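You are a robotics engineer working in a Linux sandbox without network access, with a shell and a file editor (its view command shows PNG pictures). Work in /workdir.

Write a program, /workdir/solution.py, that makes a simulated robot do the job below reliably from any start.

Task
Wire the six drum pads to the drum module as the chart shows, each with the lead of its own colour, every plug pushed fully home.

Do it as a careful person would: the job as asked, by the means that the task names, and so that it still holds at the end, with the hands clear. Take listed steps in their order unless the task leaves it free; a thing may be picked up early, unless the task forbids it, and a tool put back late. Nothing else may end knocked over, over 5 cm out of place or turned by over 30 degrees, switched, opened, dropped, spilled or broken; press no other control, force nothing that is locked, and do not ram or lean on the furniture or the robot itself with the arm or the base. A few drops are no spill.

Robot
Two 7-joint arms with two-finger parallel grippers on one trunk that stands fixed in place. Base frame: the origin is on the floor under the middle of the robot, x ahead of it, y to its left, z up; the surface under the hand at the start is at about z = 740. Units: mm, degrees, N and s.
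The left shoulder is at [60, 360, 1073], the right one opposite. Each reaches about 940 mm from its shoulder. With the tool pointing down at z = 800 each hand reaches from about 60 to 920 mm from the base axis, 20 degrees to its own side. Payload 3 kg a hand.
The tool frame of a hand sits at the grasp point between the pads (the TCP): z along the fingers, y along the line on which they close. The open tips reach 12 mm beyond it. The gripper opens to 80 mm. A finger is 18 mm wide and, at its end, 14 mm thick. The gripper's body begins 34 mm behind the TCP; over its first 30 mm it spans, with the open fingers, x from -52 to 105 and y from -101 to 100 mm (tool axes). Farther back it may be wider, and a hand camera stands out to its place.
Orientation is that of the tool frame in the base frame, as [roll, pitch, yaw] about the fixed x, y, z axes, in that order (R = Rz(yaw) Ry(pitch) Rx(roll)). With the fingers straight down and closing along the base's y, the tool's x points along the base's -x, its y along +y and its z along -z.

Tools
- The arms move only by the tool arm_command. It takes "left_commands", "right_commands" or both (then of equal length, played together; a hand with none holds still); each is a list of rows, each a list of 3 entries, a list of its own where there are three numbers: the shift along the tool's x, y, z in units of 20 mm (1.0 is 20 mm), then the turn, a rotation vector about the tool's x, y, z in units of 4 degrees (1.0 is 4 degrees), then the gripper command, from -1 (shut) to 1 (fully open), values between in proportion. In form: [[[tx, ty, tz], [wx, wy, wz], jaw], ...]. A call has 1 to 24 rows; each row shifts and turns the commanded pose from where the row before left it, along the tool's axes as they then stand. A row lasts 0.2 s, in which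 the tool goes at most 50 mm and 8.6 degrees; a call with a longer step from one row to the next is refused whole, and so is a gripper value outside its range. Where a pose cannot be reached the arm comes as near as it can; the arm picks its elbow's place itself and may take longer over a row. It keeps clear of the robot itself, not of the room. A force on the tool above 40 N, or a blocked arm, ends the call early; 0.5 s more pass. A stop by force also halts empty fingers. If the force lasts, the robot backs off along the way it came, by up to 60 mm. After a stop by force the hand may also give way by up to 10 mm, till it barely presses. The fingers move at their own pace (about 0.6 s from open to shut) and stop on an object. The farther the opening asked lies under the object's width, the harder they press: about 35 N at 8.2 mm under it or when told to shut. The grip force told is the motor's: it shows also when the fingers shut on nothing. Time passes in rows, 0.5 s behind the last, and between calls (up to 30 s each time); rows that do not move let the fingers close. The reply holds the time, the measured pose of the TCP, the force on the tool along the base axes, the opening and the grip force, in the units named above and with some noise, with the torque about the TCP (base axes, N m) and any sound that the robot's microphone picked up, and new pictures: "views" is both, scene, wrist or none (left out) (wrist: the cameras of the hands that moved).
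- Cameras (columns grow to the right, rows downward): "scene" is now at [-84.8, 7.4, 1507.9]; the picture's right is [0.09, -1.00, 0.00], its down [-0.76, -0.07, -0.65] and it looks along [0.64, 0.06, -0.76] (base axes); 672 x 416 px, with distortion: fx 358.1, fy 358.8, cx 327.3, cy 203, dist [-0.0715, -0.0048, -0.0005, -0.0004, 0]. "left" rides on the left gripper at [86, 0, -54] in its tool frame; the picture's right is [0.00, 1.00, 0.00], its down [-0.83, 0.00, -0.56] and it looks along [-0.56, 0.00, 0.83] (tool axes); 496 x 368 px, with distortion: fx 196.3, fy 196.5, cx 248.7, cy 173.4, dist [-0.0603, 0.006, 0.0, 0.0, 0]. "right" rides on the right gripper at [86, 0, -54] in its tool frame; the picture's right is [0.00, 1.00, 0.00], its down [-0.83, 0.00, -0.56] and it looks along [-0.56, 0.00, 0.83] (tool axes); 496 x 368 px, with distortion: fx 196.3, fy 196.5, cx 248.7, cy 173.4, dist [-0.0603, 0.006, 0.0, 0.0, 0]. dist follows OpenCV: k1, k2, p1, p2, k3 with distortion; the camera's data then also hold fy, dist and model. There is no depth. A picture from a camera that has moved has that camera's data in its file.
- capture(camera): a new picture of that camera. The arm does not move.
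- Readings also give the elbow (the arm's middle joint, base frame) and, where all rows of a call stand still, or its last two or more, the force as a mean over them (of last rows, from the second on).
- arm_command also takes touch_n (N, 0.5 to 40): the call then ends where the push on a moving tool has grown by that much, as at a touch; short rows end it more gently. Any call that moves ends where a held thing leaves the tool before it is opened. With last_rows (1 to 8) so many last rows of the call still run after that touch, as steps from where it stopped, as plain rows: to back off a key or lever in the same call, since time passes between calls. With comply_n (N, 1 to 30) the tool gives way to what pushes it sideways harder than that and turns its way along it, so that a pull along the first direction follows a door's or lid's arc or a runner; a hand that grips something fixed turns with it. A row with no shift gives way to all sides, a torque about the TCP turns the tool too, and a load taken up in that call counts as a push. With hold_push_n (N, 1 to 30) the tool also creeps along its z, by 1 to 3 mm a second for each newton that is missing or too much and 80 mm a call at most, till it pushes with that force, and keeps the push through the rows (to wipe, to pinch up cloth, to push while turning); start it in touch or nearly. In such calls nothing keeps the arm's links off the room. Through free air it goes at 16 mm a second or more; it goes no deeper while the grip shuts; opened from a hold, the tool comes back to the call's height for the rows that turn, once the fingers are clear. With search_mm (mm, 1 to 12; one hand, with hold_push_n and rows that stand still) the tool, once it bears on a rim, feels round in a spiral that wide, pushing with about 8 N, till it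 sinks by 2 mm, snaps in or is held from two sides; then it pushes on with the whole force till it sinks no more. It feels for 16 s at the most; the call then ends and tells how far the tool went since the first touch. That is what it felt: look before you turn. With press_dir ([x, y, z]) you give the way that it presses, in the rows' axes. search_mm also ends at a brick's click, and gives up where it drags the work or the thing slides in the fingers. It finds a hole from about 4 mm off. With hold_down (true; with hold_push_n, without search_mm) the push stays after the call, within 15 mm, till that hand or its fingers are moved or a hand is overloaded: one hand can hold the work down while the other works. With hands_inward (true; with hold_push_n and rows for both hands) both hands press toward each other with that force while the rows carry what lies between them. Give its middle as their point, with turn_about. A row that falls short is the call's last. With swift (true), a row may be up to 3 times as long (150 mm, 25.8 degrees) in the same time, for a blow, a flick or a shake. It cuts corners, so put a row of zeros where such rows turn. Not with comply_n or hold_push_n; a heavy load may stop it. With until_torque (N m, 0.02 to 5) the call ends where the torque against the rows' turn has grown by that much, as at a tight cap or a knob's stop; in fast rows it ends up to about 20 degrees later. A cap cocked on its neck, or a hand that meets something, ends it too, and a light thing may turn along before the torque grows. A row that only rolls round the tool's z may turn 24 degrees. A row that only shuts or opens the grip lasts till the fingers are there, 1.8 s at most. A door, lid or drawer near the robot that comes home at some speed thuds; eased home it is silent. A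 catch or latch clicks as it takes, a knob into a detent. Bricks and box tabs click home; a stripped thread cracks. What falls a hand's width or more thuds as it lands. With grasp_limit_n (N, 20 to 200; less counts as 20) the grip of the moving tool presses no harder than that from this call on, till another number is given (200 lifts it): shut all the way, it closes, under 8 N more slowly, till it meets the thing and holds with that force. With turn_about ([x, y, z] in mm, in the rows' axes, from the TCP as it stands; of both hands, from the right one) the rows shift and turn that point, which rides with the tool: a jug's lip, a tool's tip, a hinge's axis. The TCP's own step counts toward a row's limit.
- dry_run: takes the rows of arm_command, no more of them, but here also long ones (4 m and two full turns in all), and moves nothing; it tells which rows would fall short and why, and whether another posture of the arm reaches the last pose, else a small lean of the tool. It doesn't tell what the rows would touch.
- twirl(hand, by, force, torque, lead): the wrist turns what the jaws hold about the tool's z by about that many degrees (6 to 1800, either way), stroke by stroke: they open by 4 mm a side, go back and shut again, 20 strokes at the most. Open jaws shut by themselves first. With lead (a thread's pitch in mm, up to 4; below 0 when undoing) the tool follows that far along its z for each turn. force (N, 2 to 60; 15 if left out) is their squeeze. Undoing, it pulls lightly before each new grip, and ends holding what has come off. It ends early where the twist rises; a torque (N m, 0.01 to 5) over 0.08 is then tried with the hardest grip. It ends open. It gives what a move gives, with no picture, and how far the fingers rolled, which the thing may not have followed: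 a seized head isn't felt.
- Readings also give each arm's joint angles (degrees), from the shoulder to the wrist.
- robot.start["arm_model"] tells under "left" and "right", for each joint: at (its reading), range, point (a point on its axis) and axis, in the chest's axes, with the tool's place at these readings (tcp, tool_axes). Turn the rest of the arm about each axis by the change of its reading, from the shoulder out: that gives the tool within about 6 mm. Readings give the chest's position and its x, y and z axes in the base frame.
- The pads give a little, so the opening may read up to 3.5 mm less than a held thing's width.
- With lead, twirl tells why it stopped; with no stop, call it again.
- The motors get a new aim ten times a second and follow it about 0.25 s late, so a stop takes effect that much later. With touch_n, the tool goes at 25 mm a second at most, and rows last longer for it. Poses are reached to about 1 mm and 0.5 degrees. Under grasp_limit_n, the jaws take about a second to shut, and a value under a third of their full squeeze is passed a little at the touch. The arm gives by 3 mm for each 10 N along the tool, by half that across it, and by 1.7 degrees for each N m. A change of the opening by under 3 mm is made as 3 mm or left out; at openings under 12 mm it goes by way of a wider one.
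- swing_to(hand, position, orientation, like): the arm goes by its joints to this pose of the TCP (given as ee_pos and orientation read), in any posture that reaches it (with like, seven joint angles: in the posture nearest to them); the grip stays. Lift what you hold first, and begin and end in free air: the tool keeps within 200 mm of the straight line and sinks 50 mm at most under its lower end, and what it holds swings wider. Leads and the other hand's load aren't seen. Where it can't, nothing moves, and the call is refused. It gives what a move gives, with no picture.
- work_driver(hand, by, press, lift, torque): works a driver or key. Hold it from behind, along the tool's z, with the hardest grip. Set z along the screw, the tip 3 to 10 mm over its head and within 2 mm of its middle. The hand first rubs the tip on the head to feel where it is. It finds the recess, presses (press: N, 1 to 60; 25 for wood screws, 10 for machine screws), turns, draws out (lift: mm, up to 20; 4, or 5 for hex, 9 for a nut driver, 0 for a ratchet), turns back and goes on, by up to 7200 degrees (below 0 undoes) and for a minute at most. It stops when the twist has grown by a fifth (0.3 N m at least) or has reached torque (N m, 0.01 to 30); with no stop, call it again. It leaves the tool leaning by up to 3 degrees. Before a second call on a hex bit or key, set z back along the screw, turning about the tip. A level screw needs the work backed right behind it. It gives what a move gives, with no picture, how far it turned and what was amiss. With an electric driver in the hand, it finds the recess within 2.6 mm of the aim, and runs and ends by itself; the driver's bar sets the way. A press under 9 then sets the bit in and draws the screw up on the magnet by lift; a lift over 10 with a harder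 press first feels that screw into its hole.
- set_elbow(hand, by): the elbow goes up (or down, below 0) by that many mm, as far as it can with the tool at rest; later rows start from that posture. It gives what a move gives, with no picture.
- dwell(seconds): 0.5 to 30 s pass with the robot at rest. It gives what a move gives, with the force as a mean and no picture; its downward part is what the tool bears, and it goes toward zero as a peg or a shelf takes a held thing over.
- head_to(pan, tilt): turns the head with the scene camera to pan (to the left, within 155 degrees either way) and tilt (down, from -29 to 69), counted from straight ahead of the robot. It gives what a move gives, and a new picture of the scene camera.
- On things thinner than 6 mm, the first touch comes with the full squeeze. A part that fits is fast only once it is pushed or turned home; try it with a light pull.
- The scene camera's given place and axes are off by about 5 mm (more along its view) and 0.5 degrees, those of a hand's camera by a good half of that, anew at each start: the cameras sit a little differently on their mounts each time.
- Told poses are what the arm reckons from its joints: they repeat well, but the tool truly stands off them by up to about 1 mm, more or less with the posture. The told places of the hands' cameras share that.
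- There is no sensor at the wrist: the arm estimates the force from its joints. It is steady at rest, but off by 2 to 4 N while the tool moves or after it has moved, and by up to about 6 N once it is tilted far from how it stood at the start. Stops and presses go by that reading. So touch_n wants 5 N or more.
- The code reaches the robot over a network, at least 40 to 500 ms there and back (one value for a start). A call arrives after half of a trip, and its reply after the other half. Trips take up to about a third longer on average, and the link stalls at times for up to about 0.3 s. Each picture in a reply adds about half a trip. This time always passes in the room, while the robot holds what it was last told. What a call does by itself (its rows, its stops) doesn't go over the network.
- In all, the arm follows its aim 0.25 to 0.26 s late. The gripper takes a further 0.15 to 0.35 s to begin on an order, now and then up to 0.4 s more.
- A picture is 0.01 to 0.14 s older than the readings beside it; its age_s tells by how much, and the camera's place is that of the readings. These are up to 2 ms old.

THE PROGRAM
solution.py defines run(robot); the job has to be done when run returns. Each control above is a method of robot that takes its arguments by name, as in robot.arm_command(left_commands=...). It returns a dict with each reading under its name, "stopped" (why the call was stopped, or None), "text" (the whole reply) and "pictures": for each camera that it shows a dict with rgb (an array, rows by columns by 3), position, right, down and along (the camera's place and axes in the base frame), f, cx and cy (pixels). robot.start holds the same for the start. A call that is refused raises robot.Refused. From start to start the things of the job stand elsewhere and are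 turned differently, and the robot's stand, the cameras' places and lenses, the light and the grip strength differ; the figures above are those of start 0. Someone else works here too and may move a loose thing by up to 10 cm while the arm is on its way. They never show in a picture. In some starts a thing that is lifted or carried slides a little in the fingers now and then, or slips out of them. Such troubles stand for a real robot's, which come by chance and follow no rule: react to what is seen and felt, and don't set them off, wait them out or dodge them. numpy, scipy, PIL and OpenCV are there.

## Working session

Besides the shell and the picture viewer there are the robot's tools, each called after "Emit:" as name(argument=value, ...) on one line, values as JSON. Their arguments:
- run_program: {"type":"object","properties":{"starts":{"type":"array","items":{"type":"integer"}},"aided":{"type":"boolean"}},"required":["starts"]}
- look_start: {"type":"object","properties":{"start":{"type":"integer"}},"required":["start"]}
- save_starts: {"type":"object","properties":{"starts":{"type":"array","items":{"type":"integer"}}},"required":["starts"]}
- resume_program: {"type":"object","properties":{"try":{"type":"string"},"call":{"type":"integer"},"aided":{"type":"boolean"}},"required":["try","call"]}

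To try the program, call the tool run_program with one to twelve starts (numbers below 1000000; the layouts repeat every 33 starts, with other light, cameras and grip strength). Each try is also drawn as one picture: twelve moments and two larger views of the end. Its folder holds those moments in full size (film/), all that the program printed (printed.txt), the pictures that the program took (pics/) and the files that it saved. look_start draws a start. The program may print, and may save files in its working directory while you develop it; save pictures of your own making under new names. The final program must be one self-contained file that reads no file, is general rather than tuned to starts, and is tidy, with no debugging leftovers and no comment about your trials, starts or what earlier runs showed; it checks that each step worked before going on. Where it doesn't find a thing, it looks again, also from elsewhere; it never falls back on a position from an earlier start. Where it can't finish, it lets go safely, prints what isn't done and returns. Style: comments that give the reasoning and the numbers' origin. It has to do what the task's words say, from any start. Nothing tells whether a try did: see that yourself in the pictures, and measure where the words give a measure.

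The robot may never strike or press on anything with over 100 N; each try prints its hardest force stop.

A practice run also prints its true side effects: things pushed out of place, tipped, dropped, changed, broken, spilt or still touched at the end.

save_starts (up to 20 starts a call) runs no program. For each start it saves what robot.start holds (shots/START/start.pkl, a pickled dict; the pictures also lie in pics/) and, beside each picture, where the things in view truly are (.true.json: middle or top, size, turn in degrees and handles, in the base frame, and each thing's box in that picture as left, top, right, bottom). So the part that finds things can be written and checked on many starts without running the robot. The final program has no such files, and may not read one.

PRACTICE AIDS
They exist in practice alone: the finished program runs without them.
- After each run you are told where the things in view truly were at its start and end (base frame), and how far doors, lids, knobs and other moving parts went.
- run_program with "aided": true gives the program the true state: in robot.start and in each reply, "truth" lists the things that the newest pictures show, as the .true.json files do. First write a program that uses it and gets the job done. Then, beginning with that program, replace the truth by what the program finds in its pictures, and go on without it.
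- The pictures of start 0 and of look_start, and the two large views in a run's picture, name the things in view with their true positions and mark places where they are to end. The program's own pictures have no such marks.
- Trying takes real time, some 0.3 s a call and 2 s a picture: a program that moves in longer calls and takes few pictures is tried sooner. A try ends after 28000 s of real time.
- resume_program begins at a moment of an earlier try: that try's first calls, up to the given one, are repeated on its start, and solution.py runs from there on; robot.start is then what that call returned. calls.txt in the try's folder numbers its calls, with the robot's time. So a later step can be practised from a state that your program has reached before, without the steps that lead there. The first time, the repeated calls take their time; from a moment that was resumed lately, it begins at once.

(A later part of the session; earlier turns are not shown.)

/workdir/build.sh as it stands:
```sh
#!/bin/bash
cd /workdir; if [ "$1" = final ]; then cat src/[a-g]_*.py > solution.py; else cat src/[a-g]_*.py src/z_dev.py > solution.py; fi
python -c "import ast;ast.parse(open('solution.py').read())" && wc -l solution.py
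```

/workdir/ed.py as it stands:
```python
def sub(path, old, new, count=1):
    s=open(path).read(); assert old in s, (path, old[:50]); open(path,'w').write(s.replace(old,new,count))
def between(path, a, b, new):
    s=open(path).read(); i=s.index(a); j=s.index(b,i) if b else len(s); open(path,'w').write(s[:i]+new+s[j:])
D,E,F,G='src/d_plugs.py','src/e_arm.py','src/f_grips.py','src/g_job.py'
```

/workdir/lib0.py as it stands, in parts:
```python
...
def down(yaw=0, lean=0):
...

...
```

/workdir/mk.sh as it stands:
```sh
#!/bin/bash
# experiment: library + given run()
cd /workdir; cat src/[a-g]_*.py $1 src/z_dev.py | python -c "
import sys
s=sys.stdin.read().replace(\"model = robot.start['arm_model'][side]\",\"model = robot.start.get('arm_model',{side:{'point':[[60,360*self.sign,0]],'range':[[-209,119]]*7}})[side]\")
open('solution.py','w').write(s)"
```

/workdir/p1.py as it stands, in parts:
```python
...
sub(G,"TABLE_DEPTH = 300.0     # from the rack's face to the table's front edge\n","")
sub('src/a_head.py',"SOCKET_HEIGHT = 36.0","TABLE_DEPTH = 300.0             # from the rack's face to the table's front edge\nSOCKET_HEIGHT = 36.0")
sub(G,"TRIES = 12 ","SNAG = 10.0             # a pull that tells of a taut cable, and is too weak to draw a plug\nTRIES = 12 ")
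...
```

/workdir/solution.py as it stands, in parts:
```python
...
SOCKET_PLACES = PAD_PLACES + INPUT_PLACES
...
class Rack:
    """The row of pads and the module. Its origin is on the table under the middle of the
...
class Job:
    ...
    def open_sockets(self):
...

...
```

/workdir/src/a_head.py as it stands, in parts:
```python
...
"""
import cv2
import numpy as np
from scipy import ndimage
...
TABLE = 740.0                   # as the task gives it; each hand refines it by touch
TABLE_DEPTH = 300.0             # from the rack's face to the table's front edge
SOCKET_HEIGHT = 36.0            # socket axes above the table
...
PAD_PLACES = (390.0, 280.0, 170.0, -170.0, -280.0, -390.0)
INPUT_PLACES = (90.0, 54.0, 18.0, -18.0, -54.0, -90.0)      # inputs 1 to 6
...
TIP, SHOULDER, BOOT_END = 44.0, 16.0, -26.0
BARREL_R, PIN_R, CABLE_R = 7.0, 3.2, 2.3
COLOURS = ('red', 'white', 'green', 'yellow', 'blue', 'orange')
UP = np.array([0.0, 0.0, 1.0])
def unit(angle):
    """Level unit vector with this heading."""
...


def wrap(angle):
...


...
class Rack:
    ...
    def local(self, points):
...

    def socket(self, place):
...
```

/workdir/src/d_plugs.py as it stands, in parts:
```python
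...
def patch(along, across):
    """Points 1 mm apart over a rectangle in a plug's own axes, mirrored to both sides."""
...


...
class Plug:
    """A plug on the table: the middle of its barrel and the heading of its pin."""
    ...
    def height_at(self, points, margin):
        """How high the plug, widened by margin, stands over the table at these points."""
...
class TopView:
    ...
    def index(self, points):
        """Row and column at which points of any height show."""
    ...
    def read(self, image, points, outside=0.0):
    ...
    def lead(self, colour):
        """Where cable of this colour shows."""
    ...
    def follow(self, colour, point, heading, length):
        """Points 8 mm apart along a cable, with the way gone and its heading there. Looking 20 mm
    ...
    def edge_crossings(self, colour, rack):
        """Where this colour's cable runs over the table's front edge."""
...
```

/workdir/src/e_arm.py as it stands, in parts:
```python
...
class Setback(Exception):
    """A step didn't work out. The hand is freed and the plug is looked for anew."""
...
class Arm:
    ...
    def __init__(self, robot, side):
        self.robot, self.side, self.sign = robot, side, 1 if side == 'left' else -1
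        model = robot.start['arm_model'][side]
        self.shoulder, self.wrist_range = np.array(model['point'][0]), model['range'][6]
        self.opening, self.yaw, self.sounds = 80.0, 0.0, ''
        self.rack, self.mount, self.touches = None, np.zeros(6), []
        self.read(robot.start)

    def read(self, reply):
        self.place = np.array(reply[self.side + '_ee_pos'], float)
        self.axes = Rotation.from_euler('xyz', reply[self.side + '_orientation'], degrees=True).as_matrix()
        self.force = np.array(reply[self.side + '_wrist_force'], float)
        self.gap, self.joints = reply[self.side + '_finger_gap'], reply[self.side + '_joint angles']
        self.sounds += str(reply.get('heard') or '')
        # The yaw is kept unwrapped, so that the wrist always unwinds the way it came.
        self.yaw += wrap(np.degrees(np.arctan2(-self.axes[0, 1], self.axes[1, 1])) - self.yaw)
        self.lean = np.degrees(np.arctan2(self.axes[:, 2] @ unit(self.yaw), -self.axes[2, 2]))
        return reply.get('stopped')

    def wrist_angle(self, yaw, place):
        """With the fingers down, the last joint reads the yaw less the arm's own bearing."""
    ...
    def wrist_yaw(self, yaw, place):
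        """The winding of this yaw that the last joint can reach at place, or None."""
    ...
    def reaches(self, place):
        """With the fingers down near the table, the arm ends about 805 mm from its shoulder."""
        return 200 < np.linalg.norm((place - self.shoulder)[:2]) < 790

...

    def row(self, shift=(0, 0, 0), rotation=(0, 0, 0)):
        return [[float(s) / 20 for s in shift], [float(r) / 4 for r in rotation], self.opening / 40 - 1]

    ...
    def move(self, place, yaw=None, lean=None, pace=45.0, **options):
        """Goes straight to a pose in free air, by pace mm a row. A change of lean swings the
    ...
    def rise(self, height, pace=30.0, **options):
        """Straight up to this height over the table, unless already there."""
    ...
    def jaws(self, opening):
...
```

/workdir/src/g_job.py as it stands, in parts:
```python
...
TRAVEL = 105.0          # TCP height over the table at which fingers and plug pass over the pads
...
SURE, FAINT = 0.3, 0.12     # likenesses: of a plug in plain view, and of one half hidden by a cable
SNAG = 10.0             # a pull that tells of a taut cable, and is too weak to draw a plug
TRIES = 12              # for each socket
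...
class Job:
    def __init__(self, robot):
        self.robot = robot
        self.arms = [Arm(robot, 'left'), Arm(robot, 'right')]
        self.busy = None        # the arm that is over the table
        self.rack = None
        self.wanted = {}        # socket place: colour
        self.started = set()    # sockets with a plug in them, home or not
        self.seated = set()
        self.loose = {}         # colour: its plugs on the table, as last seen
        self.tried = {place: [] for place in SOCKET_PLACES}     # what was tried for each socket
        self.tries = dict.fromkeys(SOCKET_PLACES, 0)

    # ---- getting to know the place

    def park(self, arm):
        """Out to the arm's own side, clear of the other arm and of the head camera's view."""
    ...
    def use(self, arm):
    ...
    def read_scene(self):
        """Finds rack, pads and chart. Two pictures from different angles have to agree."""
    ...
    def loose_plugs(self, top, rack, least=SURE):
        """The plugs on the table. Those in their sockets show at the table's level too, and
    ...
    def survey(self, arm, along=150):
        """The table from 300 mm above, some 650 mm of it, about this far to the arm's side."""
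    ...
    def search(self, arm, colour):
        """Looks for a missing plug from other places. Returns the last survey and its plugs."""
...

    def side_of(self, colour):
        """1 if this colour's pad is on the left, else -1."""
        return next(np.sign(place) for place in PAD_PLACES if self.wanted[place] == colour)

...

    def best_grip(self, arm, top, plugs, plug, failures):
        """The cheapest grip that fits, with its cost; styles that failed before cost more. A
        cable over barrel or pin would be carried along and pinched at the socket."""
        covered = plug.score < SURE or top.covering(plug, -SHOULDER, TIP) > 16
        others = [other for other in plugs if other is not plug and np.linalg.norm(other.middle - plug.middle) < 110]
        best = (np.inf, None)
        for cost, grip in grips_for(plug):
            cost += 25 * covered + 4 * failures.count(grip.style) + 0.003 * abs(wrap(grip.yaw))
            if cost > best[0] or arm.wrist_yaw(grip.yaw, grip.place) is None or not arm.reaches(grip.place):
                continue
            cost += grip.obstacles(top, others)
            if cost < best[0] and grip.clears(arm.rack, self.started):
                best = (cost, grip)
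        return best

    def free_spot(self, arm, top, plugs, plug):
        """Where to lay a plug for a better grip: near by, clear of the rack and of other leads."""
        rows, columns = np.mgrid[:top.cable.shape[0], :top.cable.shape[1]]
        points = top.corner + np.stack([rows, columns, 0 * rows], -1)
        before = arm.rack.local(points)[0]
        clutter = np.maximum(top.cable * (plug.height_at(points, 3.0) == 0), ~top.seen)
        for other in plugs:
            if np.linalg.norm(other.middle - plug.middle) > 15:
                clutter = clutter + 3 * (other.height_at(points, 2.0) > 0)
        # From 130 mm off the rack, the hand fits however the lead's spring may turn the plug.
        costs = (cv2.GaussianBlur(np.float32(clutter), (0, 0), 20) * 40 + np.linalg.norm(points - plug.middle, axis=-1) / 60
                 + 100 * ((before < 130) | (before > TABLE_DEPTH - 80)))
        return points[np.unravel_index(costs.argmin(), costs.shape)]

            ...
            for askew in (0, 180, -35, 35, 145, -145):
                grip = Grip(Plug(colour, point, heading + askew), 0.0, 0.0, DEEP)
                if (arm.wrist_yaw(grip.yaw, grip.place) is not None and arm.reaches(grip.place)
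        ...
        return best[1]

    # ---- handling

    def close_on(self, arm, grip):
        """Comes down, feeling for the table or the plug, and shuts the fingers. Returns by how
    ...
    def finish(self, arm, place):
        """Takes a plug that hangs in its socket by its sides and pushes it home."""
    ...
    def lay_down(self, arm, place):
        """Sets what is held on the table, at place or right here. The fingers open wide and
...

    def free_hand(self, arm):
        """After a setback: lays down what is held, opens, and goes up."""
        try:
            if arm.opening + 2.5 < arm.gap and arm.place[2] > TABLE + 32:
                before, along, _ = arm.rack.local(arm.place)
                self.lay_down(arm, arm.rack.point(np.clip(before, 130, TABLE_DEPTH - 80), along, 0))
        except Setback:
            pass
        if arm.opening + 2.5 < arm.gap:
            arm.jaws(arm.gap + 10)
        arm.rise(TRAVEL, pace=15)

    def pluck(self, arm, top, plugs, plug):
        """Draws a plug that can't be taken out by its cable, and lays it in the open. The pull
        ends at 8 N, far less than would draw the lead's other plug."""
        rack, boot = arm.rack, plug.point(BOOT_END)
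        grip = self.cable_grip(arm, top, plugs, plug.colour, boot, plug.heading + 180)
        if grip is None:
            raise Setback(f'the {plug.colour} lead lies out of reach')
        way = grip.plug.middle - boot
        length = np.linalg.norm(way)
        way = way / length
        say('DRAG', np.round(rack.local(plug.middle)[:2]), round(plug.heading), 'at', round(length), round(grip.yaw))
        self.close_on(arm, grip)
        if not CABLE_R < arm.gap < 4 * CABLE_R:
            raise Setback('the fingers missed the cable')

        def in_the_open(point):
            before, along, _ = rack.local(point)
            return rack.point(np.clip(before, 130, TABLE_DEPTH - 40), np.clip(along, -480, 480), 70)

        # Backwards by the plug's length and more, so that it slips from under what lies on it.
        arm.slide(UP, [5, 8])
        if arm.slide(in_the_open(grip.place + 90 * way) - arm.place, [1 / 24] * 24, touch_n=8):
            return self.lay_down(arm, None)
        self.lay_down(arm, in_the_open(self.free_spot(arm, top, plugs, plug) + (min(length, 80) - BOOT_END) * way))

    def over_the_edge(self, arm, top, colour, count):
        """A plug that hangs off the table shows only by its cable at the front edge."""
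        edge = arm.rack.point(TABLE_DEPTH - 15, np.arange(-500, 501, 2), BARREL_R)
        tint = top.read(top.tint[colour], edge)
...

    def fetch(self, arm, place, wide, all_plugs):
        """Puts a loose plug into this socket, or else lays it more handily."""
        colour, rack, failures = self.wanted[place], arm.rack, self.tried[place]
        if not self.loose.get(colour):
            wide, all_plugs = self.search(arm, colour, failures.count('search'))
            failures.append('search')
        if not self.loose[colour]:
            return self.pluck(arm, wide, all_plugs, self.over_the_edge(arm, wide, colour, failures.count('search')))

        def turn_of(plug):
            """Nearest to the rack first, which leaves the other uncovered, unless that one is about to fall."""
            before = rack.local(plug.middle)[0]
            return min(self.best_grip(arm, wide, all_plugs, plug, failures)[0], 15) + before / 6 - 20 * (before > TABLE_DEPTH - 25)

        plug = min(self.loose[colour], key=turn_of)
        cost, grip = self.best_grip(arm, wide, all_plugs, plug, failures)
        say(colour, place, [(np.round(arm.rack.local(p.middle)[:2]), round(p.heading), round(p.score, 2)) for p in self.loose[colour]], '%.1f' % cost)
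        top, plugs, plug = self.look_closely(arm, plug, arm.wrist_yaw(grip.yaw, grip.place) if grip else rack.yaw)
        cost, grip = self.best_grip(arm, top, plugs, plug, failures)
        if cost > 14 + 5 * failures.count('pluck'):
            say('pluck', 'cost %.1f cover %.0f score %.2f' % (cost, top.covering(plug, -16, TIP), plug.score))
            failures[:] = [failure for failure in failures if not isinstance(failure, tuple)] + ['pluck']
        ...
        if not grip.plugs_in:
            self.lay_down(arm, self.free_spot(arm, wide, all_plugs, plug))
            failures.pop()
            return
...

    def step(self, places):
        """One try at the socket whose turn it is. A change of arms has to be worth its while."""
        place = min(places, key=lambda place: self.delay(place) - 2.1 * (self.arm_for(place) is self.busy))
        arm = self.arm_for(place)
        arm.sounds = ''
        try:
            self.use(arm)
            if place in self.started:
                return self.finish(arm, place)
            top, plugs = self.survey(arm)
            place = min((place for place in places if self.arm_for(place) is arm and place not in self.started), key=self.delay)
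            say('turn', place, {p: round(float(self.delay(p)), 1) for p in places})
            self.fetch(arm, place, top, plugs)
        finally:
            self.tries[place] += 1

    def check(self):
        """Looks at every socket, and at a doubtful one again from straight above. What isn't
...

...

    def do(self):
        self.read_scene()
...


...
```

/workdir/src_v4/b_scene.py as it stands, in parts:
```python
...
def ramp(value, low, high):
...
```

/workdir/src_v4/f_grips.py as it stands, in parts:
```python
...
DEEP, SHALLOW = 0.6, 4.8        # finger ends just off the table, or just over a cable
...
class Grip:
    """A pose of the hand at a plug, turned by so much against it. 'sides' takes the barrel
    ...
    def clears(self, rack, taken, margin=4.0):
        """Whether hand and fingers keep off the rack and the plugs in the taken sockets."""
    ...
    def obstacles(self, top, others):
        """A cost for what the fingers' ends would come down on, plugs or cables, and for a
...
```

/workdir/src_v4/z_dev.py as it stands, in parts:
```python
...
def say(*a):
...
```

```bash
cd /workdir && cat > p2.py <<'EOF'
from ed import *
between(G,"    def side_of(","    def best_grip(",'''    def socket_of(self, colour, places):
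        return next(place for place in places if self.wanted[place] == colour)

    def side_of(self, colour):
        """1 if this colour's pad is on the left, else -1."""
        return int(np.sign(self.socket_of(colour, PAD_PLACES)))

    def arm_for(self, place):
        """The arm on the side of the lead's pad, unless only the other reaches the socket."""
        own, other = self.arms[::self.side_of(self.wanted[place])]
        return own if own.reaches(self.rack.point(SHOULDER, place, 0)) else other

    def before(self, plug):
        return self.rack.local(plug.middle)[0]

    def buried_by(self, place):
        """The other leads' loose plugs, each with the likelihood that this socket's cable will
        lie over it. That comes 60 mm straight out and then curves to where it lay before."""
        colour = self.wanted[place]
        side = self.side_of(colour)
        for plug in self.loose.get(colour, [])[:1]:
            before, along, _ = self.rack.local(plug.point(-110))
            joint = (max(before, 130), side * max(side * along, side * place + 50))
            strand = np.vstack([np.linspace((0, place), (60, place), 7), np.linspace((60, place), joint, 25)])
            for other in sum((plugs for name, plugs in self.loose.items() if name != colour), []):
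                yield other, ramp(np.linalg.norm(strand - self.rack.local(other.point(5))[:2], axis=1).min(), 75, 40)

    def next_socket(self, places):
        """Outer sockets go before inner ones, and so pads before inputs: then no plug is carried
        back over a lead that its own cable runs under, which would clasp that lead. But a lead's
        last plug goes first if it is about to fall off the table, or to be buried close to the
        rack, where the hand could hardly get at it."""
        patience = max(3, min(self.tries[place] for place in places))
        places = [place for place in places if self.tries[place] <= patience]
        if self.started.intersection(places):
            return min(self.started.intersection(places))

        def delay(place):
            harm = sum(likelihood * (8 if self.before(plug) < CRAMPED else 2) for plug, likelihood in self.buried_by(place))
            return ((-20 if place in PAD_PLACES else harm) - self.side_of(self.wanted[place]) * place / 110
                    - 2.1 * (self.arm_for(place) is self.busy))

        place = min(places, key=delay)
        at_risk = [plug for plugs in self.loose.values() for plug in plugs if self.before(plug) > TABLE_DEPTH - 30]
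        if place in PAD_PLACES:
            at_risk += [plug for plug, likelihood in self.buried_by(place) if likelihood > 0.3 and self.before(plug) < CRAMPED]
        for plug in at_risk:
            if self.socket_of(plug.colour, PAD_PLACES) in self.started and self.socket_of(plug.colour, INPUT_PLACES) in places:
                return self.socket_of(plug.colour, INPUT_PLACES)
        return place

''')
sub(G,"SNAG = 10.0 ","CRAMPED = 125.0         # nearer to the rack than this, the hand fits only some ways round\nSNAG = 10.0 ")

between(G,"    def free_spot(","    # ---- handling",'''    def free_spot(self, arm, top, plugs, plug, behind=0.0):
        """The plug as it should be laid for a better grip: near by and clear of other leads, with
        room for a hand that holds it so far behind the barrel's middle."""
        rows, columns = np.mgrid[:top.cable.shape[0], :top.cable.shape[1]]
        points = top.corner + np.stack([rows, columns, 0 * rows], -1)
        # Its own cable comes along with it.
        own = ndimage.maximum_filter(top.lead(plug.colour), 5) > 0.3
        own &= np.linalg.norm(points - plug.middle, axis=-1) < behind + 80
        clutter = np.maximum(top.cable * ~own, ~top.seen)
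        for other in plugs:
            if np.linalg.norm(other.middle - plug.middle) > 15:
                clutter = clutter + 2 * (other.height_at(points, 2.0) > 0)
        clutter = cv2.GaussianBlur(np.float32(clutter), (0, 0), 14)
        middles, best = points[::8, ::8].reshape(-1, 3), (np.inf, plug)
        for turned in (0, -25, 25, -50, 50):
            ahead = unit(plug.heading + turned)
            costs = np.linalg.norm(middles - plug.middle, axis=1) / 80 + abs(turned) / 60
            costs += 15 * sum(top.read(clutter, middles + along * ahead, 1.0) for along in (-25, -5, 15, 35))
            for along in (TIP, -behind):
                before, aside, _ = arm.rack.local(middles + along * ahead)
                costs += 100 * ((before < CRAMPED) | (before > TABLE_DEPTH - 50) | (np.abs(aside) > 430))
                costs += 100 * ~arm.reaches(middles + along * ahead)
            if costs.min() < best[0]:
                best = (costs.min(), Plug(plug.colour, middles[costs.argmin()], plug.heading + turned))
        return best[1]

    def cable_grip(self, arm, top, plugs, plug, best_way):
        """A grip on the plug's cable alone, about so far behind the boot. Returns that way too."""
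        best = (np.inf, None, None)
        strangers = sum(top.lead(name) for name in COLOURS if name != plug.colour)
        for way, point, heading in top.follow(plug.colour, plug.point(BOOT_END), plug.heading + 180, 240):
            for askew in (0, 180, -35, 35, 145, -145):
                grip = Grip(Plug(plug.colour, point, heading + askew), 0.0, 0.0, DEEP)
                if (arm.wrist_yaw(grip.yaw, grip.place) is not None and arm.reaches(grip.place)
                        and arm.rack.local(point)[0] < TABLE_DEPTH - 12 and grip.clears(arm.rack, self.started)):
                    between = grip.plug.point(*patch((-12, 12), (0.5, 12.5)).T) - 4 * UP
                    cost = (grip.obstacles(top, plugs) + 150 * top.read(strangers, between).mean()
                            + abs(way - best_way) / 25 + abs(wrap(grip.yaw)) / 120 + (askew % 180 != 0))
                    if cost < best[0]:
                        best = (cost, grip, way)
        if best[1] is None:
            raise Setback(f'the {plug.colour} lead lies out of reach')
        say('DRAG', np.round(arm.rack.local(plug.middle)[:2]), round(plug.heading), 'at', best[2], round(best[1].yaw), 'cost %.1f' % best[0])
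        return best[1:]

''')
sub(E,"        return 200 < np.linalg.norm((place - self.shoulder)[:2]) < 790","        return np.abs(np.linalg.norm((place - self.shoulder)[..., :2], axis=-1) - 495) < 295")
sub(E,"the arm ends about 805 mm from its shoulder.","the arm works from 200 to 790 mm off its shoulder.")

between(G,"    def free_hand(","    def fetch(",'''    def free_hand(self, arm):
        """After a setback: lays down what is held, opens, and goes up."""
        try:
            if arm.opening + 2.5 < arm.gap and arm.place[2] > TABLE + 32 and not arm.snagged():
                before, along, _ = self.rack.local(arm.place)
                self.lay_down(arm, self.rack.point(np.clip(before, CRAMPED, TABLE_DEPTH - 80), along, 0))
        except Setback:
            pass
        if arm.opening + 2.5 < arm.gap:
            arm.jaws(arm.gap + 10)
        arm.rise(TRAVEL, pace=15, touch_n=SNAG)

    def shed_cable(self, arm):
        """A cable that has snagged rests on the inner ledge of a finger's pad. Slack, and with
        that finger turned half round, it has nothing to rest on."""
        _, along, _ = self.rack.local(arm.place)
        place = self.rack.point(CRAMPED, along + 80 * arm.force @ self.rack.left / max(np.linalg.norm(arm.force), 1), TRAVEL)
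        arm.opening = 80.0
        arm.move(place, touch_n=3 * SNAG)
        arm.move(place, arm.yaw - arm.sign * 170 if arm.wrist_angle(arm.yaw, place) > -25 else arm.yaw + arm.sign * 130, 0)
        arm.rise(330, touch_n=SNAG)

    def take_cable(self, arm, grip):
        self.close_on(arm, grip)
        if not CABLE_R < arm.gap < 3 * CABLE_R:
            raise Setback('the fingers missed the cable')

    def trail(self, arm, path):
        """Takes the held cable along a path of (place, yaw) until it is taut, and lays it down."""
        try:
            for place, yaw in path:
                arm.move(place, yaw, 0, touch_n=SNAG)
                say('  trail', np.round(arm.rack.local(arm.place)), arm.force, arm.gap)
        except Setback as setback:
            say('  trail', np.round(arm.rack.local(arm.place)), arm.force, arm.gap, str(setback)[:60])
        self.lay_down(arm, None)

    def pluck(self, arm, top, plugs, plug):
        """Lifts a plug that can't be taken by its cable, so high that it dangles and sheds what lay
        on it. Then its tip is set on a free spot, and the hand backs away as it comes down."""
        grip, way = self.cable_grip(arm, top, plugs, plug, 64)
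        self.take_cable(arm, grip)
        behind = way - BOOT_END
        spot = self.free_spot(arm, top, plugs, plug, behind)
        say('  spot', np.round(arm.rack.local(spot.middle)[:2]), round(spot.heading))
        high = (behind + TIP + 45) * UP
        yaw = arm.wrist_yaw(arm.yaw + wrap(spot.heading - plug.heading), spot.middle) or arm.yaw
        self.trail(arm, [(arm.place + high, arm.yaw), (spot.point(0) + high, yaw), (spot.point(0) + high - 50 * UP, yaw),
                         (spot.point(-behind) + 25 * UP, yaw)])

    def haul(self, arm, top, colour, crossing):
        """Brings back a plug that hangs off the table on a lead whose other end is wired. The cable
        is taken at the edge, lifted as high as it allows, and laid out along the rack."""
        rack = arm.rack
        grip, _ = self.cable_grip(arm, top, [], Plug(colour, crossing + BOOT_END * rack.inward, rack.yaw + 180), 0)
        self.take_cable(arm, grip)
        anchor = next(place for place in self.started if self.wanted[place] == colour)
        tether = np.linalg.norm(arm.place - rack.point(-BOOT_END + SHOULDER, anchor, SOCKET_HEIGHT)) - 10
        side = 1 if anchor > rack.local(crossing)[1] else -1
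        side = side if abs(anchor + side * tether) < 470 and arm.reaches(rack.point(100, anchor + side * tether, 0)) else -side
        yaw = arm.wrist_yaw(arm.yaw + 70 * side, rack.point(100, anchor, 0)) or arm.yaw
        arc = [(rack.point(90, anchor + side * tether * np.sin(angle), SOCKET_HEIGHT + tether * np.cos(angle)), yaw)
               for angle in np.radians((0, 30, 60, 80))]
        self.trail(arm, [(rack.point(230, anchor, 0.7 * tether), arm.yaw)] + arc)

''')

between(G,"        colour, rack, failures = self.wanted","        cost, grip = self.best_grip(arm, wide",'''        colour, rack, failures = self.wanted[place], arm.rack, self.tried[place]
        if not self.loose.get(colour):
            wide, all_plugs = self.search(arm, colour)
        if not self.loose[colour]:
            # A loop over the edge crosses it twice, an end once. Else the plug is half hidden.
            crossings = wide.edge_crossings(colour, rack)
            faint = [plug for plug in self.loose_plugs(wide, rack, FAINT) if plug.colour == colour]
            say('missing', colour, [np.round(rack.local(c)[:2]) for c in crossings], len(faint))
            failures.append('search')
            if len(crossings) % 2 and colour in map(self.wanted.get, self.started) and failures.count('search') % 3:
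                return self.haul(arm, wide, colour, crossings[failures.count('search') % len(crossings)])
            if not faint:
                raise Setback(f'no loose {colour} plug is in sight')
            self.loose[colour] = [faint[(failures.count('search') - 1) % len(faint)]]
        # A lead's spring drives the plug that stays behind away from the one that is taken. So it
        # is the one nearer to the rack that goes first, but at the table's edge the outer one.
        plugs = sorted(self.loose[colour], key=self.before)
        plug = plugs[-1] if self.before(plugs[-1]) > TABLE_DEPTH - 85 else plugs[0]
''')
sub(G,"self.lay_down(arm, self.free_spot(arm, wide, all_plugs, plug))","self.lay_down(arm, self.free_spot(arm, wide, all_plugs, plug).middle)")
between(G,"    def step(","    def check(",'''    def step(self, places):
        """One try at the socket whose turn it is, once a fresh look has confirmed that."""
        place = self.next_socket(places)
        arm = self.arm_for(place)
        arm.sounds = ''
        try:
            self.use(arm)
            if place in self.started:
                return self.finish(arm, place)
            top, plugs = self.survey(arm)
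            place = self.next_socket([place for place in places if self.arm_for(place) is arm and place not in self.started])
            say('turn', place)
            self.fetch(arm, place, top, plugs)
        finally:
            self.tries[place] += 1

''')
sub(E,"    def row(self","""    def snagged(self):
        return np.linalg.norm(self.force) > 8

    def row(self""")
EOF
python p2.py && ./build.sh && cat exC.py | head -30; grep "rack" runs/020_start{35,47,23,39,50}/log.txt | cut -c1-150
```

```text
1299 solution.py

def run(robot):
    job = Job(robot)
    arm = job.arms[1]; rack = arm.rack = Rack(619.6, 84.3, 739.9, -0.114); arm.mount = np.array([0.3, 1.7, -4.4, 0, -0.2, -0.1])
    arm.opening = 20.0
    p0, yaw, lean = arm.place.copy(), rack.yaw - 90, -14.0
    say(p0, arm.yaw, arm.lean)
    arm.look()
    for dy, dz in [(0, 0), (0, 1), (0, 2), (0, 3), (0, 4), (0, -1), (0, -2), (1, 1.5), (2, 1.5), (3, 1.5), (-1, 1.5), (-2, 1.5), (-3, 1.5), (0, 0)]:
        arm.settle(p0 + (3, dy, dz), yaw, lean, pace=5)
        a = arm.place - p0
        t = arm.slide(rack.inward, [1.0] * 19, touch_n=12)
        say((dy, dz), a, '->', arm.place - p0 - (6, 0, 0), arm.force, arm.gap, bool(t))
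        arm.slide(-rack.inward, [(arm.place[0] - p0[0] - 2) / 4] * 4 + [0])
    arm.settle(p0, yaw, lean, pace=5)
    arm.look()
runs/020_start35/log.txt:   31 c15 left rack [569.3 -14.8 740.8] 0.018598838361307213 [-1.3  1.4 -1.4 -0.1  0.2  0.2] 0.15623762581975598
runs/020_start35/log.txt:  142 c86 right rack [570.4 -15.9 739.7] -0.029615947490414147 [-2.   0.6  4.6  0.2 -0.2  0.2] 0.09767259524809901
runs/020_start47/log.txt:   32 c15 left rack [718.5  34.7 740. ] 0.07516537606807702 [-0.2  1.2 -3.7 -0.1 -0.3 -0.1] 0.0963868009861244
runs/020_start47/log.txt:  153 c82 right rack [719.6  34.7 740.2] 0.05107678920970114 [-0.2 -2.2  1.5 -0.2 -0.   0.3] 0.12852753775266024
runs/020_start23/log.txt:   36 c16 left rack [670.8 -13.6 740.9] 0.13861492488304983 [-1.6  1.4 -0.3  0.  -0.2 -0.1] 0.09642630238889183
runs/020_start23/log.txt:  168 c84 right rack [669.6 -15.2 740.3] -0.11856451390120495 [-0.7  0.4  3.3 -0.3  0.1  0.1] 0.0925104103821468
runs/020_start39/log.txt:   28 c15 left rack [670.4  86.4 740.5] 0.14468862334182572 [ 3.3 -0.1  0.2 -0.1  0.  -0.2] 0.11697857238441145
runs/020_start39/log.txt:  136 c82 right rack [670.5  85.1 741.2] -0.0677604095673073 [ 2.5  3.4 -4.1 -0.2  0.  -0.2] 0.1217900615040719
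runs/020_start50/log.txt:   30 c15 left rack [720.  -14.9 739.8] 0.05111959874473802 [ 0.7 -3.7 -2.1 -0.1 -0.   0.1] 0.07292226311454897
runs/020_start50/log.txt:  142 c82 right rack [719.6 -14.1 740.1] -0.0414208948262065 [-0.2  0.6  2.9 -0.5  0.1 -0.2] 0.06501262344386305
```

```bash
cd /workdir && cat > res.py <<'EOF'
# builds solution.py that goes on from a call of an earlier try: res.py TRY CALL STEPS [body]
import sys,re,subprocess
d,call,steps=sys.argv[1],int(sys.argv[2]),int(sys.argv[3])
body=sys.argv[4] if len(sys.argv)>4 else ''
racks={};seated=[]
for l in open(f'runs/{d}/log.txt'):
    w=l.split()
    if len(w)<3 or not w[1].startswith('c') or not w[1][1:].isdigit() or int(w[1][1:])>call: continue
    if w[3:4]==['rack']:
        m=re.search(r'\[(.*?)\] (\S+) \[(.*?)\]',l); racks[w[2]]=([float(x) for x in m[1].split()]+[float(m[2])],[float(x) for x in m[3].split()])
    if w[2]=='SEATED': seated.append(float(w[4]))
busy=[l for l in open(f'runs/{d}/calls.log') if int(l.split()[0])<=call and l.split()[1]=='arm_command'][-1]
open('exR.py','w').write(f'''
def run(robot):
    job = Job(robot)
    racks = {racks}
    for arm in job.arms:
        if arm.side in racks:
            job.rack = arm.rack = Rack(*racks[arm.side][0]); arm.mount = np.array(racks[arm.side][1])
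        arm.opening = arm.gap
    job.wanted = dict(zip(SOCKET_PLACES, 'red white green yellow blue orange white red yellow green orange blue'.split()))
    job.started, job.seated = set({seated}), set({seated})
    arm = job.busy = job.arms[{0 if ' left ' in busy else 1}]
    {body}
    for _ in range({steps}):
        try:
            job.step(job.open_sockets())
        except Setback as setback:
            say(f'SETBACK: {{setback}}')
            job.free_hand(job.busy)
    job.survey(job.busy)
''')
subprocess.run(['./mk.sh','exR.py'])
EOF
python res.py 020_start47 161 1 "
    m = arm.move
    def mv(*a, **k):
        try: m(*a, **k)
        finally:
            if 'touch_n' in k: robot.capture(camera='scene')
    arm.move = mv"; tail -25 exR.py | head -14
```

```text
def run(robot):
    job = Job(robot)
    racks = {'left': ([718.5, 34.7, 740.0, 0.07516537606807702], [-0.2, 1.2, -3.7, -0.1, -0.3, -0.1]), 'right': ([719.6, 34.7, 740.2, 0.05107678920970114], [-0.2, -2.2, 1.5, -0.2, -0.0, 0.3])}
    for arm in job.arms:
        if arm.side in racks:
            job.rack = arm.rack = Rack(*racks[arm.side][0]); arm.mount = np.array(racks[arm.side][1])
        arm.opening = arm.gap
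    job.wanted = dict(zip(SOCKET_PLACES, 'red white green yellow blue orange white red yellow green orange blue'.split()))
    job.started, job.seated = set([390.0, 280.0, -390.0, -280.0, 18.0]), set([390.0, 280.0, -390.0, -280.0, 18.0])
    arm = job.busy = job.arms[1]
    
    m = arm.move
    def mv(*a, **k):
```

Emit:
resume_program(try="runs/020_start47", call=161)

```text
start 47: the program ran to its end; ended at 378 s after 29 calls; force stops 0; side effects: none; picture: runs/021_start47/film.png
truly, at the start (base frame, mm): red lead middle [623.0, 272.0, 743.0]; red plug middle [638.0, 91.0, 747.0], turned 141.0 degrees; red plug middle [679.0, 99.0, 747.0], turned 179.0 degrees; white lead middle [459.0, 254.0, 743.0]; white plug middle [470.0, 72.0, 747.0], turned 17.0 degrees; white plug middle [511.0, 80.0, 747.0], turned -174.0 degrees; green lead middle [538.0, 366.0, 743.0]; green plug middle [548.0, 184.0, 747.0], turned 15.0 degrees; green plug middle [589.0, 191.0, 747.0], turned -175.0 degrees; yellow lead middle [501.0, -214.0, 743.0]; yellow plug middle [457.0, -34.0, 747.0], turned -179.0 degrees; yellow plug middle [500.0, -37.0, 747.0], turned 42.0 degrees; blue lead middle [672.0, -255.0, 743.0]; blue plug middle [640.0, -76.0, 747.0], turned 10.0 degrees; blue plug middle [682.0, -73.0, 747.0], turned -179.0 degrees; orange lead middle [565.0, -250.0, 744.0]
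truly, at the end (base frame, mm): red lead middle [592.0, 433.0, 747.0]; red plug middle [630.0, 194.0, 747.0], turned 14.0 degrees; red plug middle [713.0, 425.0, 776.0], turned -90.0 degrees; white lead middle [487.0, 317.0, 749.0]; white plug middle [467.0, 102.0, 747.0], turned -175.0 degrees; white plug middle [713.0, 315.0, 776.0], turned -74.0 degrees; green lead middle [525.0, 362.0, 743.0]; green plug middle [548.0, 184.0, 747.0], turned 14.0 degrees; green plug middle [589.0, 191.0, 747.0], turned -174.0 degrees; yellow lead middle [477.0, -13.0, 683.0]; yellow plug middle [394.0, -14.0, 419.0], turned -89.0 degrees; yellow plug middle [713.0, 53.0, 776.0], turned -83.0 degrees; blue lead middle [647.0, -284.0, 748.0]; blue plug middle [648.0, -86.0, 747.0], turned 0.0 degrees; blue plug middle [713.0, -245.0, 776.0], turned 90.0 degrees; orange lead middle [527.0, -392.0, 748.0]
```

```bash
cd /workdir && cat runs/021_start47/log.txt | cut -c1-170; ls runs/021_start47/pics | tail; tail -3 runs/021_start47/calls.txt | cut -c1-100; cat > shp.py <<'EOF'
import sys,glob,cv2,numpy as np,os
d=glob.glob('runs/'+sys.argv[1])[0]; sc=float(sys.argv[2]); sel=sys.argv[3] if len(sys.argv)>3 else ':'
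F=sorted(glob.glob(d+'/pics/*.png'),key=lambda f:int(os.path.basename(f).split('_')[0])); F=eval('F[%s]'%sel)
ims=[]
for f in F:
    im=cv2.imread(f); im=im[::-1,::-1][48:] if 'scene' not in f else im[30:350,90:586]
    im=cv2.resize(im,None,fx=sc,fy=sc,interpolation=cv2.INTER_AREA); cv2.putText(im,os.path.basename(f)[:3],(5,20),0,0.6,(0,0,255),2); ims.append(im)
k=min(int(3/sc+0.01),len(ims))
while len(ims)%k: ims.append(ims[0]*0)
cv2.imwrite('v/a.png', np.vstack([np.hstack(ims[i:i+k]) for i in range(0,len(ims),k)])); print(len(ims))
EOF
python shp.py '021_*' 0.75 -8:
```

```text
  304 c2 turn -170.0
  317 c8 missing yellow [array([285., -69.])] 1
  317 c8 DRAG [311. -69.] -180 at 16 24 cost 0.8
  329 c12 touch True early 3.7 [0.4 0.5 1.1]
  331 c14 gap 3.2
  339 c16   trail [231.  17. 164.] [ 0.5  1.3 -0.9] 3.2
  347 c18   trail [ 90.  18. 268.] [ 0.4  0.4 -3.9] 3.2
  354 c20   trail [ 91. -97. 238.] [ 2.2  4.9 -3.8] 3.0
  360 c22   trail [  91. -180.  152.] [ 2.3  6.9 -3. ] 3.0 stopped in row 4 (right hand): the force on the tool changed
215_scene.json
215_scene.png
217_scene.json
217_scene.png
219_scene.json
219_scene.png
221_scene.json
221_scene.png
228_right.json
228_right.png
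188 375.0 s arm_command
189 377.8 s arm_command
190 378.1 s capture
8
```

View /workdir/v/a.png

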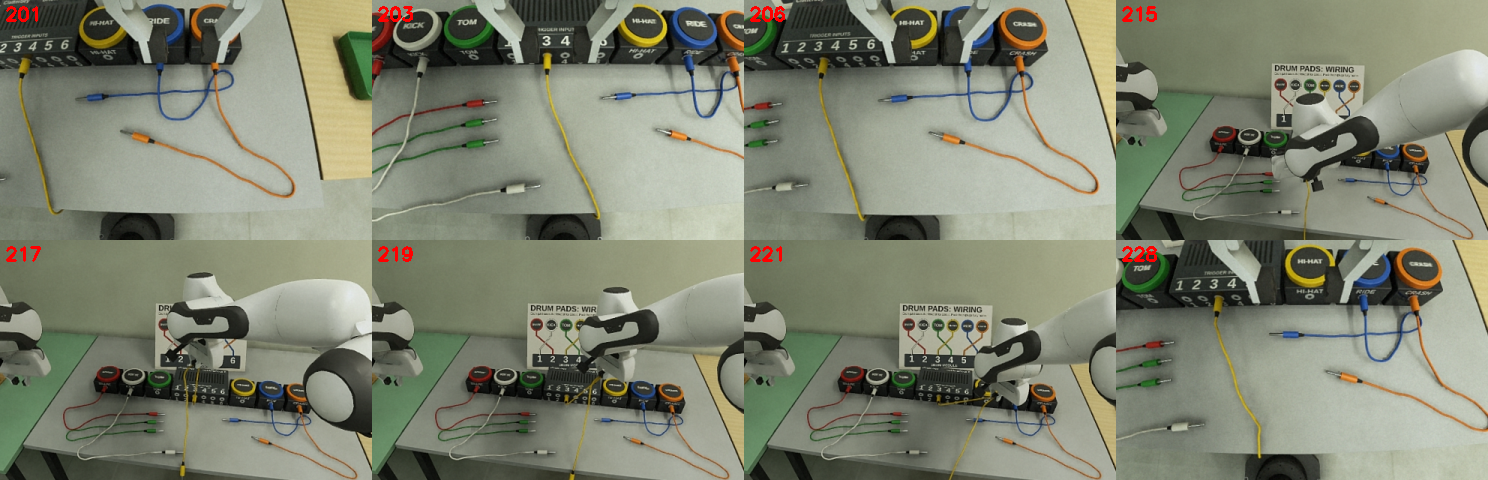

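```bash
cd /workdir && cat > p3.py <<'EOF'
from ed import *
between(G,"        side = 1 if anchor > rack.local(crossing)","    def fetch(",'''        side = 1 if anchor > rack.local(crossing)[1] else -1
        side = side if arm.reaches(rack.point(0, anchor + side * tether, 0)) else -side
        yaw = arm.wrist_yaw(arm.yaw + 50 * side, rack.point(100, anchor, 0)) or arm.yaw
        # Points on the tether's sphere. Only from above the rack is the plug well over the edge.
        arc = [(rack.point(before * tether, np.clip(anchor + side * along * tether, -480, 480), SOCKET_HEIGHT + height * tether), yaw)
               for before, along, height in ((0.3, 0.1, 0.95), (-0.15, 0.35, 0.85), (0.0, 0.75, 0.6), (0.35, 0.93, 0.25))]
        self.trail(arm, [(rack.point(230, anchor, 0.7 * tether), arm.yaw)] + arc)

''')
between(G,"    def free_hand(","    def take_cable(",'''    def free_hand(self, arm):
        """After a setback: lays down what is held, opens, and goes up."""
        if arm.holds() and arm.place[2] > TABLE + 32:
            before, along, _ = self.rack.local(arm.place)
            with suppress(Setback):
                self.lay_down(arm, None if arm.overloaded and before > CRAMPED else
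                              self.rack.point(np.clip(before, CRAMPED, TABLE_DEPTH - 80), along, 0))
        if arm.holds():
            arm.jaws(arm.gap + 10)
        arm.rise(TRAVEL, pace=15, touch_n=SNAG)
        if arm.overloaded:
            with suppress(Setback):
                self.shed_cable(arm)
        arm.overloaded = False

    def shed_cable(self, arm):
        """A cable that has snagged rests on the inner ledge of a finger's pad. Slack, and with
        that finger turned half round, it has nothing to rest on."""
        place = self.rack.point(CRAMPED, 0.7 * self.rack.local(arm.place)[1], TRAVEL)
        arm.opening = 80.0
        arm.move(place, lean=0)
        arm.move(place, arm.yaw + arm.sign * (-170 if arm.wrist_angle(arm.yaw, place) > -25 else 130))
        say('shed', arm.rise(330, touch_n=SNAG), arm.force)

''')
sub(E,"""    def snagged(self):
        return np.linalg.norm(self.force) > 8
""","""    def holds(self):
        return self.gap > self.opening + 2.5
""")
sub(E,"        self.sounds += str(reply.get('heard') or '')\n        # The yaw","        self.sounds += str(reply.get('heard') or '')\n        self.overloaded |= 'limit' in str(reply.get('stopped'))\n        # The yaw")
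sub(E,"self.opening, self.yaw, self.sounds = 80.0, 0.0, ''","self.opening, self.yaw, self.sounds, self.overloaded = 80.0, 0.0, '', False")
sub('src/a_head.py',"import cv2\n","from contextlib import suppress\n\nimport cv2\n")
between(G,"    def do(self):",None,'''    def wire(self):
        """Goes on until a last look finds every plug home, or the tries are used up."""
        for _ in range(TRIES * len(SOCKET_PLACES)):
            try:
                if not self.open_sockets():
                    self.check()
                if not self.open_sockets():
                    return
                self.step(self.open_sockets())
            except Setback as setback:
                say(f'SETBACK: {setback}')
                self.trouble = setback
                self.free_hand(self.busy)

    def stand_clear(self):
        for arm in self.arms:
            for _ in range(3):
                try:
                    self.park(arm)
                    break
                except Setback:
                    self.free_hand(arm)

    def report(self):
        for place in SOCKET_PLACES:
            if place not in self.seated:
                socket = 'its pad' if place in PAD_PLACES else f'input {INPUT_PLACES.index(place) + 1}'
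                print(f'Not done: the {self.wanted[place]} lead is not home in {socket}.')
        print('All six pads are wired.' if len(self.seated) == len(SOCKET_PLACES) else f'The last trouble: {self.trouble}')
        say('DONE', len(self.seated))


def run(robot):
    job = Job(robot)
    try:
        job.read_scene()
    except Setback as setback:
        print(f'Not done: no lead is wired, as {setback}.')
        return
    job.wire()
    job.stand_clear()
    job.report()
''')
sub(G,"        self.tries = dict.fromkeys(SOCKET_PLACES, 0)\n","        self.tries = dict.fromkeys(SOCKET_PLACES, 0)\n        self.trouble = None\n")
EOF
python p3.py && ./build.sh
```

```text
1329 solution.py
```

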